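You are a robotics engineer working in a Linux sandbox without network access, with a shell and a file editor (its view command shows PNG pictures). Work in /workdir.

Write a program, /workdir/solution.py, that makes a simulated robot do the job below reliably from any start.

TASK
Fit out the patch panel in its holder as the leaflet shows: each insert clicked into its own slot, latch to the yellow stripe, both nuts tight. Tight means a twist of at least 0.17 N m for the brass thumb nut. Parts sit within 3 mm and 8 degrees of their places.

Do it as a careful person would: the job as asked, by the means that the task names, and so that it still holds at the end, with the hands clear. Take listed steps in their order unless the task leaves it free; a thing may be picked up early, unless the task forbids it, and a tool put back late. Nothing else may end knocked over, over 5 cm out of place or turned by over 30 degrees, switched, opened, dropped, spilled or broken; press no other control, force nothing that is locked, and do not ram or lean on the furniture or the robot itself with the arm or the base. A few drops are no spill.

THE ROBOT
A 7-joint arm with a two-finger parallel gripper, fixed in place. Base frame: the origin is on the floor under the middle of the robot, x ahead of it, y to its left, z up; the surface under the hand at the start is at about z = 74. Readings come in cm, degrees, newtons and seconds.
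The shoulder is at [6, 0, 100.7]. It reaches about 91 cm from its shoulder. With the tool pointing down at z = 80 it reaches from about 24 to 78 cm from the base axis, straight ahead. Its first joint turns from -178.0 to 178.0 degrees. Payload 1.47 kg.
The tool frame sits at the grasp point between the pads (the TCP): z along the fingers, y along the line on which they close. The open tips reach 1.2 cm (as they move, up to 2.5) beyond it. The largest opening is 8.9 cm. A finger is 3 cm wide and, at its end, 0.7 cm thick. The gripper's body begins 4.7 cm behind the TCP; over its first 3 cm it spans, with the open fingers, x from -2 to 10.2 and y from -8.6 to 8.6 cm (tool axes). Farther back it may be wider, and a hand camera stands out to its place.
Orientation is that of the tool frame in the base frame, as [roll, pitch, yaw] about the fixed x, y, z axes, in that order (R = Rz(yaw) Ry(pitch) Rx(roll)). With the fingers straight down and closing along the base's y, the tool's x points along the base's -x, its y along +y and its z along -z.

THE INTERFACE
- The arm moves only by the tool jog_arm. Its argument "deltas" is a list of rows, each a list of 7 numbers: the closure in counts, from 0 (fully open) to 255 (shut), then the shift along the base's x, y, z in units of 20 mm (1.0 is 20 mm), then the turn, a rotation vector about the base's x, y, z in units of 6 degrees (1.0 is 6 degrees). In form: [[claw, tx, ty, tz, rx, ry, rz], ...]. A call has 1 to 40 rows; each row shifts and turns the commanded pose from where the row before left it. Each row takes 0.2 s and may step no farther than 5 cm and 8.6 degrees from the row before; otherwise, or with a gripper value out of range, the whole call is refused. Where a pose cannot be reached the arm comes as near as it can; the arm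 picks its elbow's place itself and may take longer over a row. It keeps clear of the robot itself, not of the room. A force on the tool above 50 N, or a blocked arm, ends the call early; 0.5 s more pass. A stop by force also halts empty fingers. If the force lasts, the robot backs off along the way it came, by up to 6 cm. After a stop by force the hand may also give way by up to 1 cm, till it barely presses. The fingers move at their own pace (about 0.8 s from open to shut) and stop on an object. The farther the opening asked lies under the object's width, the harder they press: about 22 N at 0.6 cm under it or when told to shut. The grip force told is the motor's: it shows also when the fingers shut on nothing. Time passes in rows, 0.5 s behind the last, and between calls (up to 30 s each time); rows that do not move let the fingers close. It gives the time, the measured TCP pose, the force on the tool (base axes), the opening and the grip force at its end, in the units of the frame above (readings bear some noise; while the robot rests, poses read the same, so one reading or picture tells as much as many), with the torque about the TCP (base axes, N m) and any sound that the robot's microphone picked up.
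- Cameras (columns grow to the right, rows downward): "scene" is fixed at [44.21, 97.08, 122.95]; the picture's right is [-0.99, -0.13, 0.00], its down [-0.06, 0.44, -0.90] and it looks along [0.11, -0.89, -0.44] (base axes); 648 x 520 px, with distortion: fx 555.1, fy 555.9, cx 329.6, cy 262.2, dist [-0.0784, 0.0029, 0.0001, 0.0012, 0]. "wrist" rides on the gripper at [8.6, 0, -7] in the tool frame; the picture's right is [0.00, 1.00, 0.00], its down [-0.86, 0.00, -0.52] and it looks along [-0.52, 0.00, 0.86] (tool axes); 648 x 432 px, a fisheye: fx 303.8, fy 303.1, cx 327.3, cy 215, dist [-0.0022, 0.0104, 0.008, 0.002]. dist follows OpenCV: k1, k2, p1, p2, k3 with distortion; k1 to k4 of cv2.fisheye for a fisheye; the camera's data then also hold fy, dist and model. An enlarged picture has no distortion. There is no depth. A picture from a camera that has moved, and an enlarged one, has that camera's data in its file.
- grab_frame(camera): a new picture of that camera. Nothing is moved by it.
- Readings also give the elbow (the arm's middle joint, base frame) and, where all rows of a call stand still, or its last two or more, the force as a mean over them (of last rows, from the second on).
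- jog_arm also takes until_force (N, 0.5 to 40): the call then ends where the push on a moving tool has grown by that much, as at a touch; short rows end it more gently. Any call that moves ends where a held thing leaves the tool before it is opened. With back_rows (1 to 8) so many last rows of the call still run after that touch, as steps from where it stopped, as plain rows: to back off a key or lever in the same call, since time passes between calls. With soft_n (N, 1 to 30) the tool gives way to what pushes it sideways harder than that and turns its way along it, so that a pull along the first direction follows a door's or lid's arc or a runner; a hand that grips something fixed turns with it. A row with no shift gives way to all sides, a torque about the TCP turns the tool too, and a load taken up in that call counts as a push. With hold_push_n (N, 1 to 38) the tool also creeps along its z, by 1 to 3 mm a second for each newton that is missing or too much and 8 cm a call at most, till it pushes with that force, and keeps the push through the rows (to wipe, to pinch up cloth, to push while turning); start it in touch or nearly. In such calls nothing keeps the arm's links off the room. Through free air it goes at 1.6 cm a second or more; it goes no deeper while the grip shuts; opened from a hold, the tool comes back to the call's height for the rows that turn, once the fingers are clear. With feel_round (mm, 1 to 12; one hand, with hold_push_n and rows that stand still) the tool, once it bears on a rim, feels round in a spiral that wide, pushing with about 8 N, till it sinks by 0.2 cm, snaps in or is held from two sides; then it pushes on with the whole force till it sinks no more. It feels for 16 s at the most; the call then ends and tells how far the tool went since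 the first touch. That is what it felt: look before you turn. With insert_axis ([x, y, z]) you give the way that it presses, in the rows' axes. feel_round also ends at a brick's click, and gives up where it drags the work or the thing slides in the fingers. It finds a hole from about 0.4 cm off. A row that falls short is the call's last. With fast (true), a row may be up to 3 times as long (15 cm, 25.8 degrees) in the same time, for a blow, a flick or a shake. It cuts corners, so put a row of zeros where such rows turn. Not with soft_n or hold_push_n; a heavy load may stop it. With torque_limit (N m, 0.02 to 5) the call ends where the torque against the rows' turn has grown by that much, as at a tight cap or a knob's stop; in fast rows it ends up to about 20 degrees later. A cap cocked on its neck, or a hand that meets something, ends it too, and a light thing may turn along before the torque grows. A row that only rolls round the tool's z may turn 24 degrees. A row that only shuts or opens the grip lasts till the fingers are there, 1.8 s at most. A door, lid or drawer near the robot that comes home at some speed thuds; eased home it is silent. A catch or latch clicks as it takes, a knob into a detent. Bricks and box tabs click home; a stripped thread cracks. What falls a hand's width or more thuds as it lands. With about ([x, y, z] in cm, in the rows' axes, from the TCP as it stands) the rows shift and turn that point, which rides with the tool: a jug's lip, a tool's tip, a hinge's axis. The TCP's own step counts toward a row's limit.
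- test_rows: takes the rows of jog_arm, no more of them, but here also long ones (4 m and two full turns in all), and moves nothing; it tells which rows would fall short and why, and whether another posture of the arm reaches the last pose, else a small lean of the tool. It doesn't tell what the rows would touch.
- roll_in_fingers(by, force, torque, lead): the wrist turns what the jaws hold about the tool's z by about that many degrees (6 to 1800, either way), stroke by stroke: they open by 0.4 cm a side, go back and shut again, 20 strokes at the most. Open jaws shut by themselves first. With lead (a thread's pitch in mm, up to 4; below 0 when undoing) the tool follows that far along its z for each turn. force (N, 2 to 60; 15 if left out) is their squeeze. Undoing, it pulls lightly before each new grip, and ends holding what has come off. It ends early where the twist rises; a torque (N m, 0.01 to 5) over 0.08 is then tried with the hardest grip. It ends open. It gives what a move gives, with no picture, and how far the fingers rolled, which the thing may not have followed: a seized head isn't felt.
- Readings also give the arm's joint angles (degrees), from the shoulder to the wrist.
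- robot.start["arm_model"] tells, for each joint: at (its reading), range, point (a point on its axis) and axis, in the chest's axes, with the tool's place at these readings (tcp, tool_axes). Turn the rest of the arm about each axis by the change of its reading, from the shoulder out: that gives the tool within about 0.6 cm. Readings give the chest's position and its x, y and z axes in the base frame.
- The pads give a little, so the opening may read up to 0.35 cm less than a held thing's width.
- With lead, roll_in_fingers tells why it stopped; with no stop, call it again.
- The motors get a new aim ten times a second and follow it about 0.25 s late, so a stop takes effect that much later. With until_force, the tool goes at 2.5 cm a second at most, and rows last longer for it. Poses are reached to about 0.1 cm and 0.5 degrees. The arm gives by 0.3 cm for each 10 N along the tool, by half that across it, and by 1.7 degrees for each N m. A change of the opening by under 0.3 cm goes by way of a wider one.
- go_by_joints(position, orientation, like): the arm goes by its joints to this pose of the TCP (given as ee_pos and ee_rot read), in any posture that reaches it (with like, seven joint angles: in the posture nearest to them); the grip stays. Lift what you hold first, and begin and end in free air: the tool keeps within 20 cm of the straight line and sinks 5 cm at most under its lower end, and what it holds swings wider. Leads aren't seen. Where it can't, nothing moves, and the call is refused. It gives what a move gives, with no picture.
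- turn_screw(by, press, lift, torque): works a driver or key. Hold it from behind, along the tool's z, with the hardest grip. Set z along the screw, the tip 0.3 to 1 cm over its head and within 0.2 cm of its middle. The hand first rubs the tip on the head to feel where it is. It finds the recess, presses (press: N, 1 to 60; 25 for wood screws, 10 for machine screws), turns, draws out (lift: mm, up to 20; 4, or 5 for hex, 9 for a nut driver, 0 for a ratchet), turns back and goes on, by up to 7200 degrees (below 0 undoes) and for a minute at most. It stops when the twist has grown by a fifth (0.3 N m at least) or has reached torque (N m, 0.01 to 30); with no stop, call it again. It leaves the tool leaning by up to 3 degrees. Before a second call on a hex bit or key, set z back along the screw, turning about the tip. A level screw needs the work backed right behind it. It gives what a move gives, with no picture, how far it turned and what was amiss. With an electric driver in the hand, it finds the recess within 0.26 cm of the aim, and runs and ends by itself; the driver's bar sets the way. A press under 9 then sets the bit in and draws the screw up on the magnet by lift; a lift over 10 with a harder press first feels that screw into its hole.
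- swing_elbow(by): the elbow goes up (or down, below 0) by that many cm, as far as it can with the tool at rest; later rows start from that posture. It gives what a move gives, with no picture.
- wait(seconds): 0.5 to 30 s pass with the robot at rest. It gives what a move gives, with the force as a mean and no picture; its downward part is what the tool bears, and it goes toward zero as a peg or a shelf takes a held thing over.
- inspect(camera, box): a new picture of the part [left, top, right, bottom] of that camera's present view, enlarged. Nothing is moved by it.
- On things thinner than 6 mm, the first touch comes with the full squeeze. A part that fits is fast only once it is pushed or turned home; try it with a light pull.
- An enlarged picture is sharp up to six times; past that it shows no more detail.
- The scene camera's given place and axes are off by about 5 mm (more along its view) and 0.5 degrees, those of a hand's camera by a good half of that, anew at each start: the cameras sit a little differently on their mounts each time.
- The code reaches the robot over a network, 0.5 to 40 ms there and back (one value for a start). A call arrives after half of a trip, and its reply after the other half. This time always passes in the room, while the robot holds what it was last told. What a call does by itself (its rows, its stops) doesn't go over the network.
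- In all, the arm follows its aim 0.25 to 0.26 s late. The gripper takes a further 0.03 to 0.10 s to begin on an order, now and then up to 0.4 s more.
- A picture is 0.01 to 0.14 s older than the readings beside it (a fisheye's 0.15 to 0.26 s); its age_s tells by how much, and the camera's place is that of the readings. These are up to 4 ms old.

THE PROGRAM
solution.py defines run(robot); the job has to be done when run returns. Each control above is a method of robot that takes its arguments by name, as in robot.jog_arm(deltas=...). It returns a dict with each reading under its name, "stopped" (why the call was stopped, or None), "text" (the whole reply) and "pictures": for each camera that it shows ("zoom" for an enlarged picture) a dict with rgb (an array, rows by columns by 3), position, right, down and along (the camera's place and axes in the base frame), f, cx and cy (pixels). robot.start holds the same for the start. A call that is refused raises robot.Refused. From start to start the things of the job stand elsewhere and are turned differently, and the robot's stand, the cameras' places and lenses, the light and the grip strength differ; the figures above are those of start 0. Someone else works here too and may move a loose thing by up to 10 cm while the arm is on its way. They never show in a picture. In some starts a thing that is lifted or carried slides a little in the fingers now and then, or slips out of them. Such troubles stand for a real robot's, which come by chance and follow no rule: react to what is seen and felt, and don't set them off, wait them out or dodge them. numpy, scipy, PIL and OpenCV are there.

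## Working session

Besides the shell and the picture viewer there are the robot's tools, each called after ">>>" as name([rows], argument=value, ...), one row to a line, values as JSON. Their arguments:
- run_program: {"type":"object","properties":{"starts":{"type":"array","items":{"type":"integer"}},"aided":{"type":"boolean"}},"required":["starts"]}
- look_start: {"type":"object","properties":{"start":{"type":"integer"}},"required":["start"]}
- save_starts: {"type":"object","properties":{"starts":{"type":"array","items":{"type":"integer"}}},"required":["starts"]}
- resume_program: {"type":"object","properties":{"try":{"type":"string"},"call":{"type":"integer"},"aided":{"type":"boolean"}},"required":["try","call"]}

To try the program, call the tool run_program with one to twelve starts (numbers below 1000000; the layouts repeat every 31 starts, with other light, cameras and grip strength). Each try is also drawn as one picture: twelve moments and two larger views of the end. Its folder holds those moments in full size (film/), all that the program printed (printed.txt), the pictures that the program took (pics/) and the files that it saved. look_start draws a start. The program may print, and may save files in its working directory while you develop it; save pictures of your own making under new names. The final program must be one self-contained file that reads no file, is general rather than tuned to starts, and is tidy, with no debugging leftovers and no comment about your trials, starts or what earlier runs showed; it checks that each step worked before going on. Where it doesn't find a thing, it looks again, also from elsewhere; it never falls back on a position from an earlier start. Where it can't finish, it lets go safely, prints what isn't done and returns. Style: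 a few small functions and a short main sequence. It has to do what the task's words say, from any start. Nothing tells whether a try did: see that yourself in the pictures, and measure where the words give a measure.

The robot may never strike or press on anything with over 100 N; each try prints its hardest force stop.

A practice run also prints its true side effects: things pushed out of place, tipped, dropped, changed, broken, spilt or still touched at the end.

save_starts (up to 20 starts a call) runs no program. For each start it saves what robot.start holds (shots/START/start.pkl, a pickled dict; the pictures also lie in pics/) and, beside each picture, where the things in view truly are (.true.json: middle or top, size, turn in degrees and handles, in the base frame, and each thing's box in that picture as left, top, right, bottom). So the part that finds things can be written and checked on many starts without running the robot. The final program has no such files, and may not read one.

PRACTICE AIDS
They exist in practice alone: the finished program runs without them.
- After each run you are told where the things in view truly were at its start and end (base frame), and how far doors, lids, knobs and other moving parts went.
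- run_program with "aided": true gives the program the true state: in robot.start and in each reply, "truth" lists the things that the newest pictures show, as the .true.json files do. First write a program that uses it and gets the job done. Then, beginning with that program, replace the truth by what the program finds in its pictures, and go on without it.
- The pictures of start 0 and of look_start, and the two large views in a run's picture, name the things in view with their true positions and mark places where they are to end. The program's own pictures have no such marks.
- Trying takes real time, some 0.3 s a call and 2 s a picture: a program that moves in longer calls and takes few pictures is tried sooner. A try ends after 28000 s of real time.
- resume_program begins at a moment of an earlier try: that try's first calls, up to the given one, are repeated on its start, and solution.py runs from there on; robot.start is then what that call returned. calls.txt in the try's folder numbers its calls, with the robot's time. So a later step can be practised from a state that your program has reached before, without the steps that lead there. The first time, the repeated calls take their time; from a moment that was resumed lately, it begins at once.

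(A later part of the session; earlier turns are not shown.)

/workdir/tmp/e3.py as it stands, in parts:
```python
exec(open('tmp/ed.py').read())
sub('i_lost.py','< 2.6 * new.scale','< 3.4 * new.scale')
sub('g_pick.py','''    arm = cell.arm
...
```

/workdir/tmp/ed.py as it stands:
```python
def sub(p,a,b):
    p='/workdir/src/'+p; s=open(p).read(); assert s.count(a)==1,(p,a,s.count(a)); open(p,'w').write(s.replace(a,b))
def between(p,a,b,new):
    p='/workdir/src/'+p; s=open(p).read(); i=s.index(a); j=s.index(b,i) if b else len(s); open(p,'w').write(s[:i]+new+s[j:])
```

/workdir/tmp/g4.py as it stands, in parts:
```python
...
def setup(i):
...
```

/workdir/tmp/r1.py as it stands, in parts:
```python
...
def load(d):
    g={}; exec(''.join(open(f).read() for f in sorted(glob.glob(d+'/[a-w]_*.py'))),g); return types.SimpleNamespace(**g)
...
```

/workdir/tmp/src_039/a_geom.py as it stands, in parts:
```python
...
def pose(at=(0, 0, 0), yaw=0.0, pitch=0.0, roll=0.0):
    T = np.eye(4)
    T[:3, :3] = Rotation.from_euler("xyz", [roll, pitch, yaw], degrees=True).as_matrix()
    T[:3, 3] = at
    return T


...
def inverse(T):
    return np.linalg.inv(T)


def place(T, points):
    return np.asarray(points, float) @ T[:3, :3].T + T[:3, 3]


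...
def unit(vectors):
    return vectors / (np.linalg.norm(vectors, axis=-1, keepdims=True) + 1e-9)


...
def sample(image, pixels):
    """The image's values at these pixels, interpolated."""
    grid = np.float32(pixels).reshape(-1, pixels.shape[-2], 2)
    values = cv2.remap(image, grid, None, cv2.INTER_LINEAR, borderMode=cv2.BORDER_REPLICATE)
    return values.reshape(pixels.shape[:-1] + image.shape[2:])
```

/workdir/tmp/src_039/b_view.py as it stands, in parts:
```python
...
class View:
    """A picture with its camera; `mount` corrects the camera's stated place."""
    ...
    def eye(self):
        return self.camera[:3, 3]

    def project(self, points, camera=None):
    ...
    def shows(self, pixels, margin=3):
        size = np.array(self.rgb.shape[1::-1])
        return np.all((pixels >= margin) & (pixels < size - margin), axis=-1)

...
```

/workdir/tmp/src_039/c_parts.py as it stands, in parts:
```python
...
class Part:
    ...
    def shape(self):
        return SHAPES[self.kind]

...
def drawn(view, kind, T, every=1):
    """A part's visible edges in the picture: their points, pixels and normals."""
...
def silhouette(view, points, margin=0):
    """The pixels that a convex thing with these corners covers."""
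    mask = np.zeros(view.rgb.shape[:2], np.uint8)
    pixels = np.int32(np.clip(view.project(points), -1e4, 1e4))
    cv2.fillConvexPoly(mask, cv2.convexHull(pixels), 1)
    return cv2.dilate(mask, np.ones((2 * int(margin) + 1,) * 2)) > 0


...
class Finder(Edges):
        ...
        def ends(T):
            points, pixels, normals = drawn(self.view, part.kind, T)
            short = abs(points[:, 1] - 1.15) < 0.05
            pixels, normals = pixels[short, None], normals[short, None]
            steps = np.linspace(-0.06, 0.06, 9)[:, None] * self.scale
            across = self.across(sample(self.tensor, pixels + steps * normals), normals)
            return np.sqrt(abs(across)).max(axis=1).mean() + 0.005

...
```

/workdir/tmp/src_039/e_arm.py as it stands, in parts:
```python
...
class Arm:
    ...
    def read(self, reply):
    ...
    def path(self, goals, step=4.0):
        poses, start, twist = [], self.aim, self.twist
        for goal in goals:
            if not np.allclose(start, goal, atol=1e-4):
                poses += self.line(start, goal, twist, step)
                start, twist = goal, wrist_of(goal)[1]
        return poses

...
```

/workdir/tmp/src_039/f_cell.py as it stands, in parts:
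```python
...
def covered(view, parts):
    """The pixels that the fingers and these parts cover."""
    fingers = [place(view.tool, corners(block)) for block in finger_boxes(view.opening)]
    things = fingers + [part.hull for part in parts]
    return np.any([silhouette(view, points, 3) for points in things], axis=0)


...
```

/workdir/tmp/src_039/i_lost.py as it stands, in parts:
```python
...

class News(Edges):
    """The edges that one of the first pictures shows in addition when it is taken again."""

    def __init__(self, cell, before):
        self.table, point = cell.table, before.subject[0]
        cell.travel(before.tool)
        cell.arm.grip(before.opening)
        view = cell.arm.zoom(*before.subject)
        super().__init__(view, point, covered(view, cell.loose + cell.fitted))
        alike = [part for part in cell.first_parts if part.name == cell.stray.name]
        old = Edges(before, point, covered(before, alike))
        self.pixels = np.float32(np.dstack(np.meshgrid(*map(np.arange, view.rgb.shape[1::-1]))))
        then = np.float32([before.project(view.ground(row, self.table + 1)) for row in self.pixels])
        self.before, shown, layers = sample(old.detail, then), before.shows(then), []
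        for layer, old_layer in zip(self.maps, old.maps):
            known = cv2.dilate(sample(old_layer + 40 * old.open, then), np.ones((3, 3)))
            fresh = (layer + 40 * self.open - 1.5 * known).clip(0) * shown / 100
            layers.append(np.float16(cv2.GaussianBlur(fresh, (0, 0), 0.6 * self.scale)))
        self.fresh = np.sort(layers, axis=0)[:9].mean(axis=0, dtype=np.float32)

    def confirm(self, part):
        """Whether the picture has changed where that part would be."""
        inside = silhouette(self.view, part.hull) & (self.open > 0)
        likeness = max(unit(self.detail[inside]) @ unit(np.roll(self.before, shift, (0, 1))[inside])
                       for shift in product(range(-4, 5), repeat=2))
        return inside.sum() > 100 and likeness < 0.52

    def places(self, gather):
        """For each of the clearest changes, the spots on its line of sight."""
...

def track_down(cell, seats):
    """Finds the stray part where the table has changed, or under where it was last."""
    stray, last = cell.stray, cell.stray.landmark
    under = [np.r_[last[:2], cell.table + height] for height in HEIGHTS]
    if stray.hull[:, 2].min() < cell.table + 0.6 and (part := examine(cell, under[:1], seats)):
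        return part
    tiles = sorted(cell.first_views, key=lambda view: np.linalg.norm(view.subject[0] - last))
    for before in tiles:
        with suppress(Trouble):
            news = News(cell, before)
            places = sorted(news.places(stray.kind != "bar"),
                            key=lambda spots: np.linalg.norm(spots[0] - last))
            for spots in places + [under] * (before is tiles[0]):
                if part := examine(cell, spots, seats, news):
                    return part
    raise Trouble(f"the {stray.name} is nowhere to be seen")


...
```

```bash
cd /workdir; mkdir -p data/r41; cp -r runs/041_start2015/pics data/r41/p2015; cp -r runs/041_start2020/pics data/r41/p2020; ls runs/041_start2020/pics | tail -4; ls runs/041_start2015/pics | wc -l; sed -n 110,134p src/c_parts.py; sed -n 176,403p src/c_parts.py
```

```text
153_zoom.json
153_zoom.png
156_zoom.json
156_zoom.png
256
def hand_shape(opening):
    """The wrist, the hand with its camera, and the fingers, in the tool's frame."""
    return Blocks([*HAND.boxes, *finger_boxes(opening)])


@lru_cache
def between_pads(opening):
    return Blocks([box(1.5, opening / 2, (TIP - 4.2, TIP))])


def distances(shape, T, points):
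    """How far each point lies from a shape at that pose; below 0 where it is inside."""
    local = place(inverse(T), points)[:, None]
    outside = np.maximum(shape.boxes[:, 0] - local, local - shape.boxes[:, 1])
    return np.min(np.linalg.norm(outside.clip(0), axis=-1) + outside.max(axis=-1).clip(None, 0), 1)


def gap(shape, T, points):
    return distances(shape, T, points).min(initial=10)


@dataclass(eq=False)
class Part:
    kind: str
    pose: np.ndarray


# ---------------------------------------------------------------- finding the parts

def drawn(view, kind, T, every=1):
    """A part's visible edges in the picture: their points, pixels and normals."""
    edges = SHAPES[kind].outline(place(inverse(T), view.eye), every)
    pixels = view.project(place(T, edges[:, 0]))
    along = view.project(place(T, edges[:, 0] + 0.01 * edges[:, 1])) - pixels
    keep = np.linalg.norm(along, axis=-1) > 0.003 * view.scale(T[:3, 3])
    return edges[keep, 0], pixels[keep], unit(along[keep, ::-1] * (-1, 1))


class Edges:
    """The sharp edges that a picture shows round a point; soft shadows are left out."""

    def __init__(self, view, point, hidden=False):
        self.view, self.scale = view, view.scale(point)
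        self.open = np.ones(view.rgb.shape[:2], np.float32) * np.logical_not(hidden)
        image, blur = np.log(view.rgb + 12), max(self.scale / 24, 0.9)
        image = cv2.GaussianBlur(image, (0, 0), blur) - cv2.GaussianBlur(image, (0, 0), 3 * blur)
        self.detail = image.mean(axis=-1) * self.open
        x, y = (cv2.Sobel(image, -1, *order) * blur / 2 for order in ((1, 0), (0, 1)))
        self.tensor = np.stack([x * x, x * y, y * y], axis=-1).mean(axis=2) * self.open[..., None]
        slack = np.ones((2 * round(0.05 * self.scale) + 1,) * 2)
        self.maps = np.zeros((12, *self.open.shape), np.int8)
        for layer, angle in zip(self.maps, np.arange(12) * np.pi / 12):
            strength = self.strength(self.tensor, np.float32([np.cos(angle), np.sin(angle)]))
            layer[:] = self.open * (100 * cv2.blur(cv2.dilate(strength, slack), (3, 3)) - 40)

    @staticmethod
    def across(tensor, normals):
        x, y = normals[..., 0], normals[..., 1]
        return tensor[..., 0] * x * x + 2 * tensor[..., 1] * x * y + tensor[..., 2] * y * y

    def strength(self, tensor, normals):
        """From 0 to 1: how clearly an edge with that normal runs here."""
        across, whole = self.across(tensor, normals), tensor[..., 0] + tensor[..., 2]
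        return (across / (whole + 1e-9)) ** 4 * across / (across + 0.05 ** 2)

    def scores(self, kind, T, offsets, every=2):
        """How well a part, or the bar's end, fits at T when shifted by each of the offsets."""
        points, pixels, normals = drawn(self.view, kind, T, every)
        bins = np.round(np.arctan2(*normals.T[::-1]) * 12 / np.pi).astype(int) % 12
        shifts = self.view.project(T[:3, 3] + offsets) - self.view.project(T[:3, 3])
        strides = (1, self.open.shape[1])
        cells = bins * self.open.size + np.round(pixels).astype(int) @ strides
        cells = cells[points[:, 0] < 3.5, None] + np.round(shifts).astype(int) @ strides
        return self.maps.take(cells, mode="clip").sum(axis=0) / 100

    def rate(self, kind, T):
        """How much of a part's edges shows, and their share in the direction that shows worst."""
        _, pixels, normals = drawn(self.view, kind, T)
        shown = self.view.shows(pixels) & (sample(self.open, pixels) > 0.5)
        if shown.sum() < 30:
            return 0.0, 0.0
        pixels, normals = pixels[shown], normals[shown]
        rates = self.strength(sample(self.tensor, pixels), normals)
        shares = np.linalg.solve(normals.T @ normals + np.eye(2), normals.T * rates @ normals)
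        return np.sum(rates - 0.3), np.linalg.eigvals(shares).real.min()

    def pull(self, kind, T, changed, reach):
        """How each changed pose moves a part's edges, and how far off the picture's edges lie."""
        points, pixels, normals = drawn(self.view, kind, T)
        steps = np.linspace(-reach, reach, 21) * self.view.scale(T[:3, 3])
        line = sample(self.tensor, pixels[:, None] + steps[:, None] * normals[:, None])
        clear = self.strength(line, normals[:, None]) * self.view.shows(pixels)[:, None]
        peaks = clear * self.across(line, normals[:, None]) ** 0.25
        best = (peaks * np.exp(-0.5 * (steps / steps[-1]) ** 2)).argmax(axis=1)
        weights = clear[np.arange(len(best)), best] * (best % 20 > 0) / (0.3 * steps[-1])
        shifts = [self.view.project(place(other, points)) - pixels for other in changed]
        return np.vstack([np.sum(np.multiply(shifts, normals), axis=-1), steps[best]]) * weights


def refined(pictures, kind, T, moved, count, reaches):
    """Pulls a part's edges onto the pictures'; moved(T, x) makes `count` changes to T."""
    for reach in reaches:
        changed = [moved(T, 0.01 * x) for x in np.eye(count)]
        pulls = np.hstack([edges.pull(kind, T, changed, reach) for edges in pictures])
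        slopes, misses, x = 100 * pulls[:-1], pulls[-1], np.zeros(count)
        for _ in range(6):
            trusted = slopes / (1 + (x @ slopes - misses) ** 2)
            x = np.linalg.solve(trusted @ slopes.T + 0.1 * np.eye(count), trusted @ misses)
        T = moved(T, x)
    return T


def on_table(T, x):
    """T shifted on the table and turned about its origin (x[2] in tens of degrees)."""
    return pose(T[:3, 3] + (x[0], x[1], 0), 10 * x[2]) @ pose(-T[:3, 3]) @ T


def silhouette(view, points, margin=0):
    """The pixels that a convex thing with these corners covers."""
    mask = np.zeros(view.rgb.shape[:2], np.uint8)
    pixels = np.int32(np.clip(view.project(points), -1e4, 1e4))
    cv2.fillConvexPoly(mask, cv2.convexHull(pixels), 1)
    return cv2.dilate(mask, np.ones((2 * int(margin) + 1,) * 2)) > 0


def tint(rgb):
    """Colour without brightness."""
    values = np.log(rgb + 12)
    return values - values.mean(axis=-1, keepdims=True)


def colour_name(tints):
    """The colour of the more colourful half of these tints, taken against the table's."""
    if not len(tints):
        return ""
    strengths = np.linalg.norm(tints, axis=-1)
    red, green, blue = np.median(tints[strengths >= np.median(strengths)], axis=0)
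    if np.linalg.norm((red, green, blue)) < 0.17:
        return "white" if np.median(strengths) > 0.04 else "grey"
    hue = heading((2 * red - green - blue, 3 ** 0.5 * (green - blue)))
    return min(HUES, key=lambda name: abs(wrapped(HUES[name] - hue)))


class Finder(Edges):
    """Finds the parts that are on the table in an enlarged picture."""

    def __init__(self, view, table, table_tint):
        self.table = table
        super().__init__(view, view.ground(np.divide(view.rgb.shape[1::-1], 2), table))
        self.tints = tint(cv2.GaussianBlur(view.rgb, (0, 0), 2)) - table_tint
        self.bare = np.linalg.norm(self.tints, axis=-1) < 0.04
        odd = cv2.morphologyEx(np.uint8(~self.bare), cv2.MORPH_CLOSE, np.ones((5, 5)))
        core = cv2.distanceTransform(odd, cv2.DIST_L2, 5) > 2.5 * self.scale
        near = cv2.distanceTransform(np.uint8(~core), cv2.DIST_L2, 5) < 3.4 * self.scale
        self.clutter = cv2.dilate(odd * near, np.ones((9, 9))) > 0

    def search(self, kind, pixel):
        """For each yaw, the place around the pixel where that kind of part fits best."""
        offsets = 0.1 * np.array(list(product(range(-12, 13), range(-12, 13), [0])))
        height = 0.6 * SHAPES[kind].hull[:, 2].max()
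        origin, found = self.view.ground(pixel, self.table + height) - (0, 0, height), []
        for yaw in SEARCH_YAWS[kind]:
            scores = self.scores(kind, pose(origin, yaw), offsets)
            found.append((scores.max(), pose(origin + offsets[scores.argmax()], yaw)))
        return sorted(found, key=lambda fit: -fit[0])

    def fit(self, kind, T):
        """The part of that kind that fits best near T."""
        if kind == "bar":
            T = max((T @ pose(yaw=turn) for turn in np.arange(-8, 8, 0.4)),
                    key=lambda T: self.rate(kind, T))
        part = Part(kind, refined([self], kind, T, on_table, 3, (0.25, 0.15, 0.1, 0.07)))
        part.weight, part.match = self.rate(kind, part.pose)
        part.colour = colour_name(self.tints[silhouette(self.view, part.hull)])
        return part

    def plausible(self, part):
        view = self.view
        if part.kind == "bar":
            pixels = view.project(place(part.pose, [(0, 0, 1), (0.75, 0, 1), (-0.7, 0, 1)]))
            hole, *rim = sample(view.rgb, pixels).sum(axis=-1)
            whole = view.shows(pixels).all() and hole < 0.75 * min(rim)
        else:
            whole = view.shows(view.project(part.hull), 0).all()
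        return whole and part.colour in COLOURS[part.kind] and part.match > LEAST_MATCH[part.kind]

    def explain(self, pixel):
        """The part that explains the edges around the pixel best, if any does."""
        fits = []
        for kind in SHAPES:
            for total, T in self.search(kind, pixel)[:{"jack": 6, "blank": 3}.get(kind, 1)]:
                if total > 8 and self.view.shows(self.view.project(T[:3, 3])):
                    fits.append(self.fit(kind, T))
        best = max(filter(self.plausible, fits), key=lambda part: part.weight, default=None)
        return self.latch_side(best) if best and best.kind in INSERT else best

    def latch_side(self, part):
        """The insert, turned so that its latch lies where a view from the side shows its ends."""
        def ends(T):
            points, pixels, normals = drawn(self.view, part.kind, T)
            short = abs(points[:, 1] - 1.15) < 0.05
            pixels, normals = pixels[short, None], normals[short, None]
            steps = np.linspace(-0.06, 0.06, 9)[:, None] * self.scale
            across = self.across(sample(self.tensor, pixels + steps * normals), normals)
            return np.sqrt(abs(across)).max(axis=1).mean() + 0.005

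        if abs(unit(place(inverse(part.pose), self.view.eye))[1]) > 0.08:
            return part
        turned = part.pose @ pose(yaw=180)
        lead = ends(part.pose) / ends(turned)
        return replace(part, pose=part.pose if lead > 1 else turned, sure=max(lead, 1 / lead) > 2)

    def could_see(self, part, hidden):
        """Whether a part, or the bar's end, would lie in plain view."""
        dots = part.shape.dots
        pixels = self.view.project(place(part.pose, dots[dots[:, 0] < 2]))
        return self.view.shows(pixels).all() and sample(np.float32(hidden), pixels).mean() < 0.3

    def clearest_spot(self, hidden, tried):
        """The small spot that has most edges all round, if there is one."""
        whole = self.tensor[..., :1] + self.tensor[..., 2:]
        edges = self.tensor / (whole + 0.06 ** 2) * (whole > 0.03 ** 2) * ~hidden[..., None]
        small = cv2.resize(edges, None, fx=0.25, fy=0.25, interpolation=cv2.INTER_AREA)
        xx, xy, yy = cv2.split(cv2.GaussianBlur(small, (0, 0), 0.17 * self.scale))
        spots = ((xx + yy) / 2 - np.hypot((xx - yy) / 2, xy)) * (tried[::4, ::4] == 0)
        row, column = np.unravel_index(spots.argmax(), spots.shape)
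        return 4 * np.array([column, row]) + 2 if spots.max() > 0.05 else None

    def parts(self, hidden, expected):
        """Tries the places where parts are expected, then each spot that stands out."""
        hints = [self.view.project(part.landmark) for part in expected]
        hidden, found = hidden | self.clutter, []
        tried = np.zeros(hidden.shape, np.uint8)
        for _ in range(25):
            pixel = hints.pop() if hints else self.clearest_spot(hidden, tried)
            if pixel is None:
                break
            part = self.explain(pixel)
            cv2.circle(tried, np.int32(pixel).tolist(), int(self.scale), 1, -1)
            if part and part.clear_of(found):
                hidden |= silhouette(self.view, part.hull, 0.2 * self.scale)
                found.append(part)
        return found


SEARCH_YAWS = {"jack": range(0, 180, 6), "blank": range(0, 180, 6), "spacer": [0], "nut": [0],
               "bar": range(0, 360, 6)}
LEAST_MATCH = {"jack": 0.33, "blank": 0.41, "spacer": 0.4, "nut": 0.5, "bar": 0.4}
HUES = {"red": 3, "orange": 32, "yellow": 50, "green": 110, "blue": 220}
COLOURS = {"jack": ["white", *HUES], "blank": ["grey", "white"], "spacer": ["white"],
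           "nut": ["yellow", "orange"], "bar": ["grey", "white"]}
```

View /workdir/runs/041_start2015/film.png

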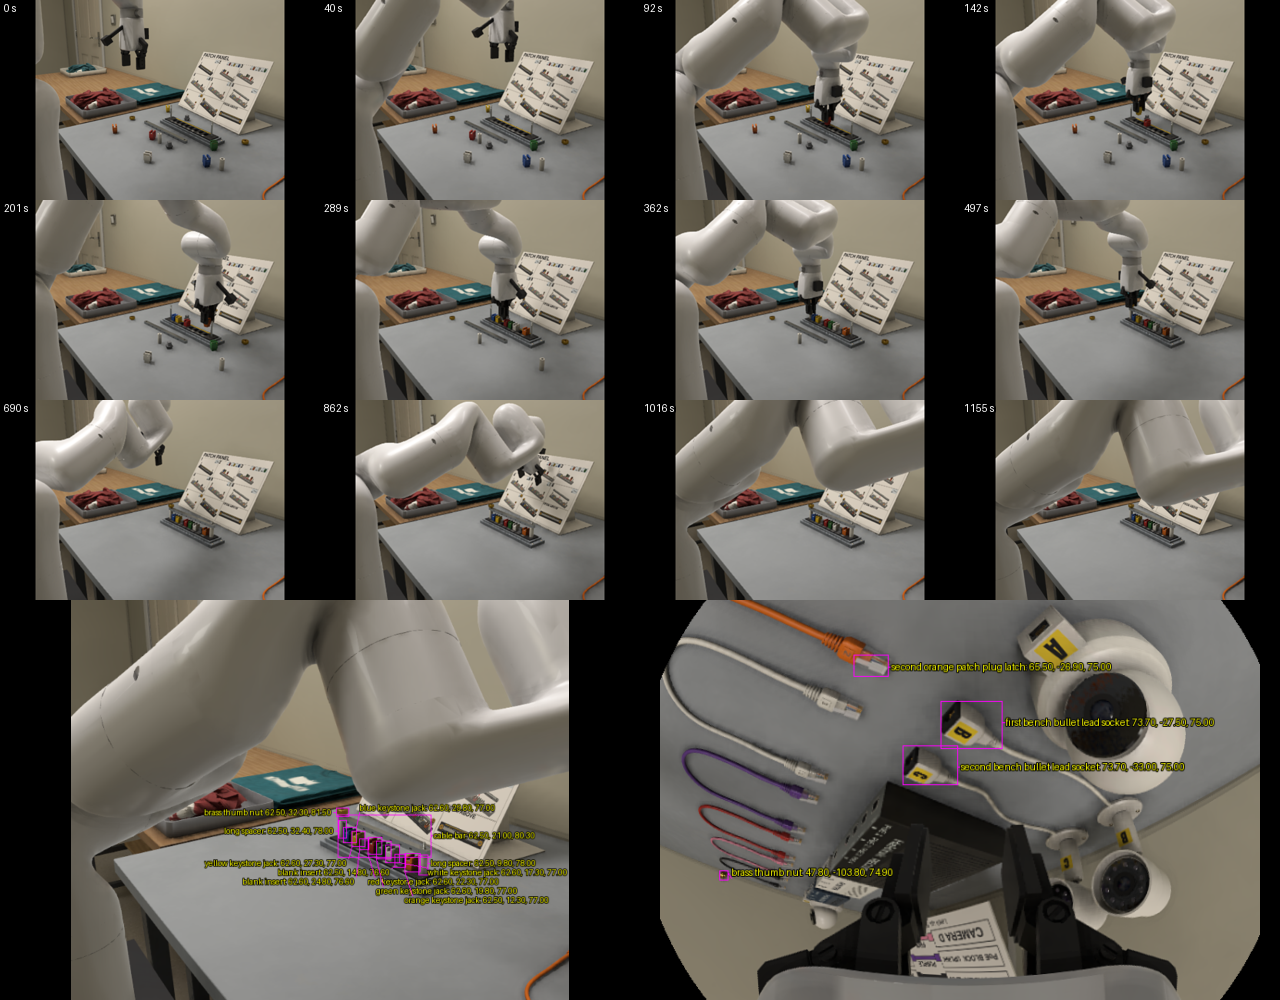

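```bash
cd /workdir && python - <<'EOF'
import json,glob,numpy as np
fs=sorted(glob.glob('data/r41/p2015/*_zoom.json'))
for f in fs[38:]:
    d=json.load(open(f)); p=np.array(d['position']); a=np.array(d['along'])
    g=p+a*(75-p[2])/a[2]
    print(f.split('/')[-1][:3],'(%d,%d)'%(21-g[1],g[0]-62.5),end=' | ')
EOF
cat sheet.py | head -20; cat src/d_panel.py | sed -n 40,115p
```

```text
289 (-9,-7) | 300 (0,0) | 311 (18,8) | 318 (-9,0) | 400 (-24,-11) | 414 (0,8) | 417 (3,2) | 420 (-2,-6) | 422 (8,-6) | 424 (14,3) | 427 (24,6) | 430 (0,-12) | 433 (24,-13) | 436 (30,18) | 440 (12,52) | 442 (13,36) | 444 (26,27) | 446 (31,43) | 450 (53,12) | 452 (44,6) | 454 (49,4) | 456 (59,6) | 459 (-21,2) | 462 (-23,-12) | 465 (47,-5) | 469 (-27,13) | 472 (0,7) | 475 (3,2) | 477 (-1,-6) | 479 (8,-6) | 481 (14,3) | 484 (24,6) | 488 (46,6) | 491 (39,4) | 493 (46,0) | 495 (53,3) | 498 (0,-12) | 501 (25,-13) | 504 (31,18) | 507 (-21,2) | 511 (-9,24) | 513 (-13,16) | 515 (-3,11) | 517 (-1,26) | 520 (-22,-12) | 523 (49,-5) | 527 (42,20) | 529 (31,12) | 531 (40,6) | 533 (51,19) | 536 (-26,14) | 538 (-19,23) | 540 (-19,27) | 543 (-10,20) | 546 (1,8) | 549 (-20,22) | 551 (-21,12) | 553 (-14,13) | 555 (-12,25) | 559 (4,3) | 561 (-1,-6) | 563 (9,-6) | 565 (15,3) | 568 (25,7) | 571 (47,6) | 573 (39,5) | 576 (45,0) | 578 (52,2) | 581 (46,11) | 583 (38,9) | 585 (44,2) | 587 (52,8) | 596 (47,9) | 598 (39,11) | 600 (43,0) | 603 (54,10) | 614 (48,10) | 616 (40,11) | 618 (44,0) | 620 (55,10) | 630 (48,10) | 632 (41,11) | 634 (44,0) | 636 (55,10) | 646 (48,10) | 649 (40,11) | 651 (44,0) | 653 (55,10) | import sys,cv2,numpy as np,os
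def sheet(files,out,n=3,size=None):
    L=[]
    for f in files:
        a=cv2.imread(f)
        if size: a=cv2.resize(a,(size,int(size*a.shape[0]/a.shape[1])),interpolation=cv2.INTER_AREA)
        a=np.ascontiguousarray(a); cv2.putText(a,os.path.basename(f)[:-4],(5,18),0,0.6,(255,0,255),2); L.append(a)
    H=max(a.shape[0] for a in L);W=max(a.shape[1] for a in L)
    L=[np.pad(a,((0,H-a.shape[0]),(0,W-a.shape[1]),(0,0))) for a in L]
    while len(L)%n: L.append(L[0]*0)
    cv2.imwrite(out,np.vstack([np.hstack(L[i:i+n]) for i in range(0,len(L),n)]))
if __name__=='__main__':
    sheet(sys.argv[4:],sys.argv[1],int(sys.argv[2]),int(sys.argv[3]))
    return x[blob].mean(), y[blob].mean(), blob.sum() * (xs[1] - xs[0]) * (ys[1] - ys[0])


def digit_marks(view, panel, reach):
    marks = []
    offsets = np.arange(-0.5 - reach, 0.5 + reach, 0.015)
    blur = 3 / view.scale(panel[:3, 3])  # a digit looks fatter from afar
    for slot, (dx, y, area) in zip(SLOT_X, DIGITS):
        flat, shown = view.flatten(panel, slot + dx + offsets, y + offsets)
        found = blob_middle(flat.min(axis=-1) * shown, slot + dx + offsets, y + offsets)
        if found and shown.mean() > 0.95 and 0.7 * area < found[2] < 1.3 * area + blur:
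            marks += [((slot + dx, y), found[:2], axis) for axis in (0, 1)]
    return marks


def stripe_marks(view, panel, reach):
    marks = []
    middle, width = (STRIPE_NEAR + STRIPE_FAR) / 2, STRIPE_FAR - STRIPE_NEAR
    ys = middle + np.arange(-0.35 - reach, 0.35 + reach, 0.01)
    for x in np.arange(-9.0, 9.1, 1.5):
        flat, shown = view.flatten(panel, x + np.linspace(-0.3, 0.3, 9), ys)
        profile = yellowness(flat).mean(axis=1)
        yellow = ys[profile > (profile.min() + profile.max()) / 2]
        if shown.all() and np.ptp(profile) > 20 and abs(np.ptp(yellow) - width) < 0.07:
            marks.append(((x, middle), (x, yellow.mean()), 1))
    return marks


def panel_marks(view, panel, reach):
    """The print as seen: (point on the panel, pixel, the panel's axis that it tells)."""
    marks = digit_marks(view, panel, reach) + stripe_marks(view, panel, reach)
    return [((*point, 0), view.project(place(panel, (*seen, 0))), axis)
            for point, seen, axis in marks]


def mark_errors(view, panel, marks):
    if not marks:
        return np.zeros(0)
    points, pixels, axes = map(np.array, zip(*marks))
    errors = place(inverse(panel), view.ground(pixels, panel[2, 3])) - points
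    return errors[np.arange(len(axes)), axes]


def calibrate(views, panel):
    """The camera's mount error and the panel's pose that make all views agree."""
    def apply(x):
        for view in views:
            view.camera = view.stated @ nudge(x)
        return panel @ pose(x[6:9], x[9])

    def errors(x):
        moved = apply(x)
        found = [mark_errors(view, moved, m) / 0.015 for view, m in zip(views, marks)]
        return np.concatenate(found + [x[:6] / 0.5, x[8:9] / 0.5])

    x = np.zeros(10)
    for reach in (0.7, 0.3, 0.1):
        moved = apply(x)
        marks = [panel_marks(view, moved, reach) for view in views]
        x = least_squares(errors, x, loss="soft_l1").x
    good = sum(len(m) >= 12 for m in marks)
    if good < 4 or np.median(abs(errors(x))) > 1.5:
        raise Trouble("the views of the panel do not agree")
    return nudge(x), apply(x)


def follow_panel(view, panel):
    """The panel's pose in this view; it has a little play in its holder."""
    def errors(x):
        return np.r_[mark_errors(view, panel @ pose((*x[:2], 0), x[2]), marks) / 0.015, x / 0.1]

    marks = panel_marks(view, panel, 0.15)
    x = least_squares(errors, np.zeros(3), loss="soft_l1").x
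    return panel @ pose((*x[:2], 0), x[2])
```

```bash
cd /workdir && P=data/r41/p2015; ls $P | grep png | sed -n 10,22p | tr '\n' ' '; python sheet.py tmp/s.png 4 400 $(ls $P/0[2-5]*_zoom.png | sed -n '4,15p') $P/436_zoom.png $P/568_zoom.png $P/571_zoom.png $P/596_zoom.png
```

```text
021_zoom.png 024_zoom.png 026_zoom.png 028_zoom.png 031_zoom.png 033_zoom.png 036_zoom.png 039_zoom.png 041_zoom.png 044_zoom.png 047_zoom.png 056_zoom.png 069_zoom.png 
```

View /workdir/tmp/s.png

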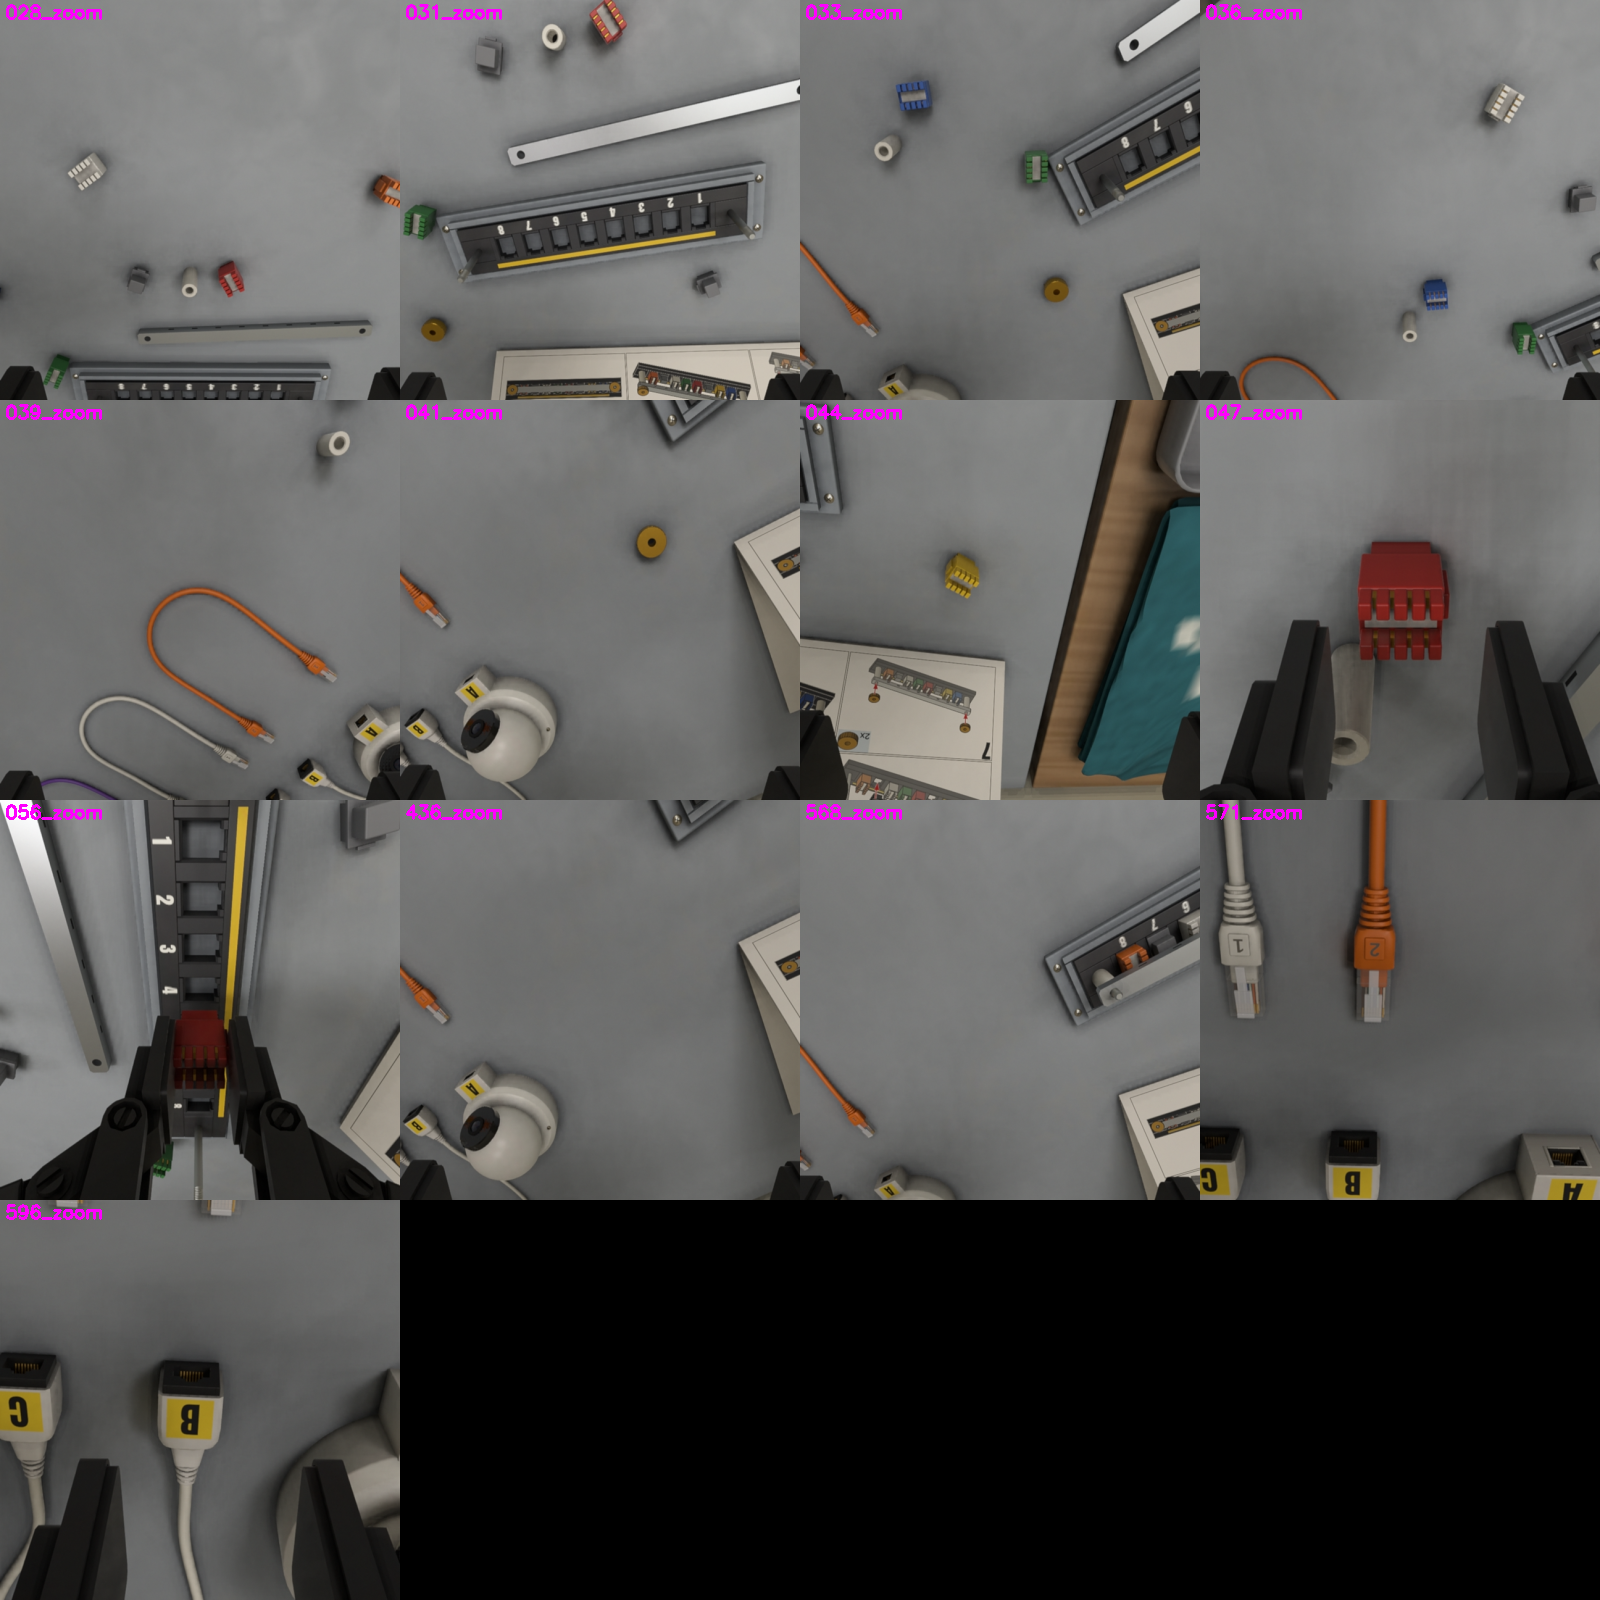

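```bash
cd /workdir && cat > tmp/e1.py <<'EOF'
import sys; sys.path.insert(0,'tmp')
from ed import *
sub('c_parts.py','''        def ends(T):
            points, pixels, normals = drawn(self.view, part.kind, T)
            short = abs(points[:, 1] - 1.15) < 0.05
            pixels, normals = pixels[short, None], normals[short, None]
            steps = np.linspace(-0.06, 0.06, 9)[:, None] * self.scale
            across = self.across(sample(self.tensor, pixels + steps * normals), normals)
            return np.sqrt(abs(across)).max(axis=1).mean() + 0.005

        if abs(unit(place(inverse(part.pose), self.view.eye))[1]) > 0.08:
            return part
        turned = part.pose @ pose(yaw=180)
        lead = ends(part.pose) / ends(turned)
''','''        def ends(T):
            points, pixels, normals = drawn(self.view, part.kind, T)
            short = abs(points[:, 1] - 1.15) < 0.05
            return pixels[short, None], normals[short, None]

        def contrast(pixels, normals):
            steps = np.linspace(-0.06, 0.06, 9)[:, None] * self.scale
            across = self.across(sample(self.tensor, pixels + steps * normals), normals)
            return np.sqrt(abs(across)).max(axis=1).mean() + 0.005

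        turned = part.pose @ pose(yaw=180)
        here, there = ends(part.pose), ends(turned)
        askew = abs(unit(place(inverse(part.pose), self.view.eye))[1]) > 0.08
        if askew or not (len(here[0]) and len(there[0])):
            return part
        lead = contrast(*here) / contrast(*there)
''')
sub('i_lost.py','''        self.before, shown, layers = sample(old.detail, then), before.shows(then), []
''','''        self.before, layers = sample(old.detail, then), []
        self.shown = before.shows(then, self.scale) & view.shows(self.pixels, self.scale)
''')
sub('i_lost.py','.clip(0) * shown / 100','.clip(0) * self.shown / 100')
sub('i_lost.py','''        inside = silhouette(self.view, part.hull) & (self.open > 0)
''','''        inside = silhouette(self.view, part.hull) & (self.open > 0) & self.shown
''')
sub('i_lost.py','return inside.sum() > 100 and likeness < 0.52','return inside.sum() > self.scale ** 2 and likeness < 0.52')
EOF
python tmp/e1.py; cat tmp/g8.py | head -60; cat tmp/v.py | head -40
```

```text
# offline: whole search on the recorded drops
exec(open('/workdir/tmp/g4.py').read().split("if __name__")[0])
import resource
res={}
for i in (range(int(sys.argv[1]),len(C),2) if len(sys.argv)==2 else map(int,sys.argv[1:])):
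    d,c,before=setup(i); t0=time.time(); N=News(c,before); kind=c.stray.kind; R=N.places(kind!='bar'); at=np.array(d['t']['centre'])
    if kind=='bar': at=load(C[i][1][0])['aim']
    def off(sp):
        a,b=sp[0],sp[-1]; return float(np.linalg.norm(np.cross(unit(b-a),at-a)))
    out=f"{i} {d['name']} tilt {d['t']['tilt']} uvz {place(inverse(c.panel),at).round(1)} places {[round(off(sp),1) for sp in R]}"
    false=[N.share(Part('blank',c.panel@pose((x,0,z),0,0,r))) for x in SLOT_X for z,r in ((-.9,0),(-.6,0),(1.1,180)) 
           if min(np.linalg.norm(p-place(c.panel,(x,0,0))) for p in [at]+[q.middle for q in c.fitted])>2.4 and N.view.shows(N.view.project(place(c.panel,(x,0,0))),30)]
    sp=min(R,key=off) if R and min(map(off,R))<2.5 else [np.r_[at[:2]+.4,c.table+h] for h in HEIGHTS]
    vs=iter([load(g)['view'] for g in C[i][1]]); c.picture=lambda *a,**k:next(vs)
    seats=[s for n,x,z in STEPS if n==d['name'] for s in seats_for(kind,x,z)]
    p=examine(c,sp,seats); res[i]=p and p.pose
    if p: out+=f" -> tilt {p.tilt:.0f} err {np.linalg.norm(p.middle-d['t']['centre']):.2f} m {p.match:.2f} share {N.share(p):.2f}"
    else: out+=' -> NONE'
    print(out,'false %.2f'%max(false+[0]),f'{time.time()-t0:.0f}s',resource.getrusage(0).ru_maxrss//1024,flush=True)
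pickle.dump(res,open(f'tmp/free{sys.argv[1]}.pkl','wb'))
exec(open('/workdir/tmp/common.py').read())
def load(f):
    d=pickle.load(open(f,'rb')); v=View(d['pic'],d['mount']); v.tool,v.opening=d['tool'],d['opening']; d['view']=v; return d
def sheet(images,out,cols=4,size=400):
    images=[cv2.resize(np.uint8(np.clip(i,0,255)),(size,size),interpolation=cv2.INTER_AREA) for i in images]
    images+=[images[0]*0]*(-len(images)%cols)
    cv2.imwrite(out,np.vstack([np.hstack(images[i:i+cols]) for i in range(0,len(images),cols)])[...,::-1])
def true_parts(d):
    out=[]
    for t in d['truth']:
        k=[v for n,v in {'jack':'jack','blank':'blank','spacer':'spacer','nut':'nut','cable bar':'bar'}.items() if n in t['name']]
        if not k or 'centre' not in t: continue
        k=k[0]; T=pose((*t['centre'][:2],t['foot_top_z'][0]),t['yaw'])
        if k in('jack','blank'): T=T@pose((0,-.085,0))
        if k=='bar': T=T@pose((-11.3,0,0))
        p=Part(k,T,t['name'].split()[0] if k=='jack' else ''); p.tipped=t.get('tilt'); p.centre=np.array(t['centre']); out.append(p)
    return out
def overlay(v,parts,col=(255,0,255)):
    im=v.rgb.copy()
    for p in parts:
        for q in drawn(v,p.kind,p.pose)[1]: cv2.circle(im,np.int32(q).tolist(),1,col,-1)
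    return im
```

```bash
cd /workdir && cat > tmp/n1.py <<'EOF'
import pickle, numpy as np, glob, types, json, cv2, sys
def mod(d):
    g={}; exec(''.join(open(f).read() for f in sorted(glob.glob(d+'/[a-w]_*.py'))),g); return types.SimpleNamespace(**g)
M={'old':mod('tmp/src_039'),'new':mod('src')}
def view(S,d,mount):
    v=S.View(d['pic'],mount); v.tool,v.opening,v.subject=d['tool'],d['opening'],d['subject']; return v
def news(S,d):
    v=view(S,d,d['mount']); P=lambda t:S.Part(*t)
    c=types.SimpleNamespace(table=d['panel'][2,3]-2.2,travel=lambda T:0,arm=types.SimpleNamespace(grip=lambda o:0,zoom=lambda *a:v),
      loose=list(map(P,d['loose'])),fitted=list(map(P,d['fitted'])),first_parts=list(map(P,d['first'])),stray=P(d['stray']))
    return S.News(c,view(S,d['before'],d['mount'])),c
fs=[f for r in ('r22','r24','r26','r30') for f in sorted(glob.glob(f'data/{r}/*again.pkl'))][int(sys.argv[1])::2]
n=0; tot={'old':0,'new':0}
for f in fs:
    d=pickle.load(open(f,'rb')); out={}
    kind,_,col=d['stray']
    for k,S in M.items():
        N,c=news(S,d); R=N.places(kind!='bar'); tot[k]+=len(R)
        T=[np.array(t['centre']) for t in d['truth'] if 'centre' in t and kind in t['name'] and (kind!='jack' or col in t['name'])]
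        T=[t for t in T if all(np.linalg.norm(t-p.middle)>1 for p in c.loose+c.fitted) and N.view.shows(N.view.project(t))]
        if not T or kind=='bar': continue
        at=T[0]; p=S.Part(kind,S.pose(at-S.Part(kind,np.eye(4)).middle))
        off=min([float(np.linalg.norm(np.cross(S.unit(sp[-1]-sp[0]),at-sp[0]))) for sp in R]+[9])
        out[k]=(off<2.5,bool(N.confirm(p))); px=N.view.project(at).round()
    if out:
        n+=1
        if out['old']!=out['new']: print(f,kind,out,px,N.view.rgb.shape)
print(len(fs),'pictures',n,'with the stray in view; places',tot)
EOF
export OMP_NUM_THREADS=1; (timeout 500 python tmp/n1.py 0 & timeout 500 python tmp/n1.py 1; wait) 2>&1 | tail -20
cat > tmp/n2.py <<'EOF'
exec(open('tmp/n1.py').read().split('fs=[')[0])
def pic(n):
    d=json.load(open(f'data/r41/p2015/{n}_zoom.json')); d['rgb']=cv2.imread(f'data/r41/p2015/{n}_zoom.png')[...,::-1]; return d
for k,S in M.items():
    panel=S.pose((62.5,21,76.2),-90); far=S.pose((0,0,200),0,0,180)
    e=lambda n:dict(pic=pic(n),tool=S.pose((300,300,80),0,0,180),opening=8.8,subject=(S.place(panel,(21,0,-2.2)),33))
    d=dict(**e('568'),before=e('033'),mount=np.eye(4),panel=panel,loose=[],fitted=[],first=[],stray=('nut',panel,'yellow'))
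    N,c=news(S,d)
    print(k,[S.place(S.inverse(panel),s[0])[:2].round().tolist() for s in N.places(True)],
      sum(N.confirm(S.Part('nut',S.pose((73.7+a,-27.5+b,74.3+h)))) for a in (-1,-.5,0,.5,1) for b in (-.5,0,.5,1) for h in (-.5,0,.5)))
EOF
python tmp/n2.py
```

```text
2 pictures 2 with the stray in view; places {'old': 3, 'new': 3}
3 pictures 2 with the stray in view; places {'old': 5, 'new': 5}
old [[6.0, 0.0], [11.0, 1.0], [3.0, 0.0]] 0
new [[7.0, 0.0], [11.0, 1.0], [4.0, 0.0]] 0
```

```bash
cd /workdir && for r in data/r*; do echo $r $(ls $r | grep -c again); done; ls runs/*/*again.pkl | wc -l; cat >> tmp/n2.py <<'EOF'
print(N.view.project(np.array([73.7,-27.5,75.5])),N.view.rgb.shape,N.scale)
a,b=(cv2.imread(f'data/r41/p2015/{n}_zoom.png') for n in ('033','568')); h=a.shape[0]
cv2.imwrite('tmp/s.png',cv2.resize(np.hstack([a[h-160:,:260],b[h-160:,:260]]),None,fx=2.5,fy=2.5))
EOF
python tmp/n2.py
```

```text
data/r15 0
data/r18 0
data/r19 76
data/r21 0
data/r22 0
data/r24 4
data/r26 1
data/r29 0
data/r30 0
data/r32 9
data/r33 0
data/r41 0
90
old [[6.0, 0.0], [11.0, 1.0], [3.0, 0.0]] 0
new [[7.0, 0.0], [11.0, 1.0], [4.0, 0.0]] 0
[ 64.8515792 676.4642756] (648, 648, 3) 17.340673219291304
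```

View /workdir/tmp/s.png

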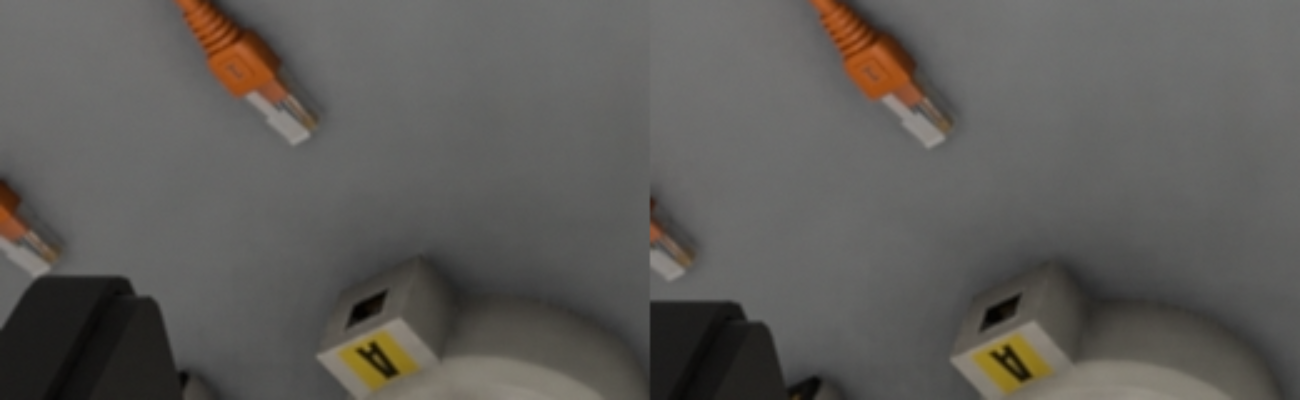

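```bash
cd /workdir && cat > tmp/e1.py <<'EOF'
import sys; sys.path.insert(0,'tmp')
from ed import *
sub('i_lost.py','''        self.shown = before.shows(then, self.scale) & view.shows(self.pixels, self.scale)
''','''        self.shown = (before.shows(then, self.scale) & view.shows(self.pixels, self.scale)
                      & (sample(np.float32(covered(before, [])), then) == 0))
''')
EOF
python tmp/e1.py; cat tmp/common.py; sed -n 1,30p tmp/g4.py
```

```text
import sys,glob,pickle,json,time; sys.path.insert(0,'/workdir')
exec(''.join(open(f).read() for f in sorted(glob.glob('/workdir/src/[a-w]_*.py'))))
TR=pickle.load(open('/workdir/tmp/truth.pkl','rb'))
def survey(s): return pickle.load(open(f'/workdir/data/survey_{s}.pkl','rb'))
STARTS=sorted(int(f.split('_')[-1][:-4]) for f in glob.glob('/workdir/data/survey_*.pkl'))
exec(open('/workdir/tmp/dl.py').read()); exec(open('/workdir/src/z_main.py').read())
C=cases(); ims=[]
def setup(i):
    f,near=C[i]; d=load(f); c=cell_of(d); s=f.split('/')[-1].split('_')[0]
    ref=load(f'/workdir/data/r19/{s}_ref{d["ref"]}.pkl'); before=ref['view']
    u,v=NEAR_TILES[d['ref']]; before.subject=(place(c.panel,(u,v,-2.2)),33)
    firsts={}
    for g in sorted(glob.glob(f'/workdir/data/r19/{s}_*_look.pkl'))[:6]:
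        for p in true_parts(load(g)): firsts[tuple(p.centre.round(0))]=p
    c.first_parts=list(firsts.values())
    col,_,kind=d['name'].rpartition(' '); c.stray=Part(kind,c.panel,col)
    c.travel=lambda T:None; c.arm.grip=lambda o:None; c.arm.zoom=lambda *a:d['view']
    return d,c,before
if __name__=='__main__':
  for i in map(int,sys.argv[1:]):
    d,c,before=setup(i); v=d['view']; R=changes(c,before); im=v.rgb.copy()
    for k,sp in enumerate(R): cv2.circle(im,np.int32(v.project(sp[0])).tolist(),30,(255,0,255),1+2*(k==0))
    cv2.circle(im,np.int32(v.project(np.array(d['t']['centre']))).tolist(),40,(0,255,0),2)
    ims+=[before.rgb,im]
  sheet(ims,'tmp/o.png',4,450)
```

```bash
cd /workdir && cat > tmp/n3.py <<'EOF'
exec(open('/workdir/tmp/g4.py').read().split("if __name__")[0])
NewNews=News
src=open('tmp/src_039/i_lost.py').read(); exec(src[src.index('class News'):src.index('def track_down')]); OldNews=News
cnt={}
for i in range(int(sys.argv[1]),len(C),2):
    d,c,before=setup(i); kind=c.stray.kind; at=np.array(d['t']['centre']); out=[]
    if kind=='bar': continue
    for K in (OldNews,NewNews):
        N=K(c,before); R=N.places(True)
        off=min([float(np.linalg.norm(np.cross(unit(sp[-1]-sp[0]),at-sp[0]))) for sp in R]+[9])
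        out.append((off<2.5,bool(N.confirm(Part(kind,pose(at-Part(kind,np.eye(4)).middle))))))
    cnt[tuple(out)]=cnt.get(tuple(out),0)+1
    if out[0]!=out[1]: print(i,d['name'],out,N.view.project(at).round())
print(cnt)
EOF
export OMP_NUM_THREADS=1; (timeout 550 python tmp/n3.py 0 & timeout 550 python tmp/n3.py 1; wait) 2>&1 | tail -20; python tmp/n1.py 0; python tmp/n1.py 1
```

```text
{((True, True), (True, True)): 33, ((False, False), (False, False)): 2}
{((True, True), (True, True)): 33, ((False, False), (False, False)): 1, ((False, True), (False, True)): 2}
3 pictures 2 with the stray in view; places {'old': 5, 'new': 5}
2 pictures 2 with the stray in view; places {'old': 3, 'new': 3}
```

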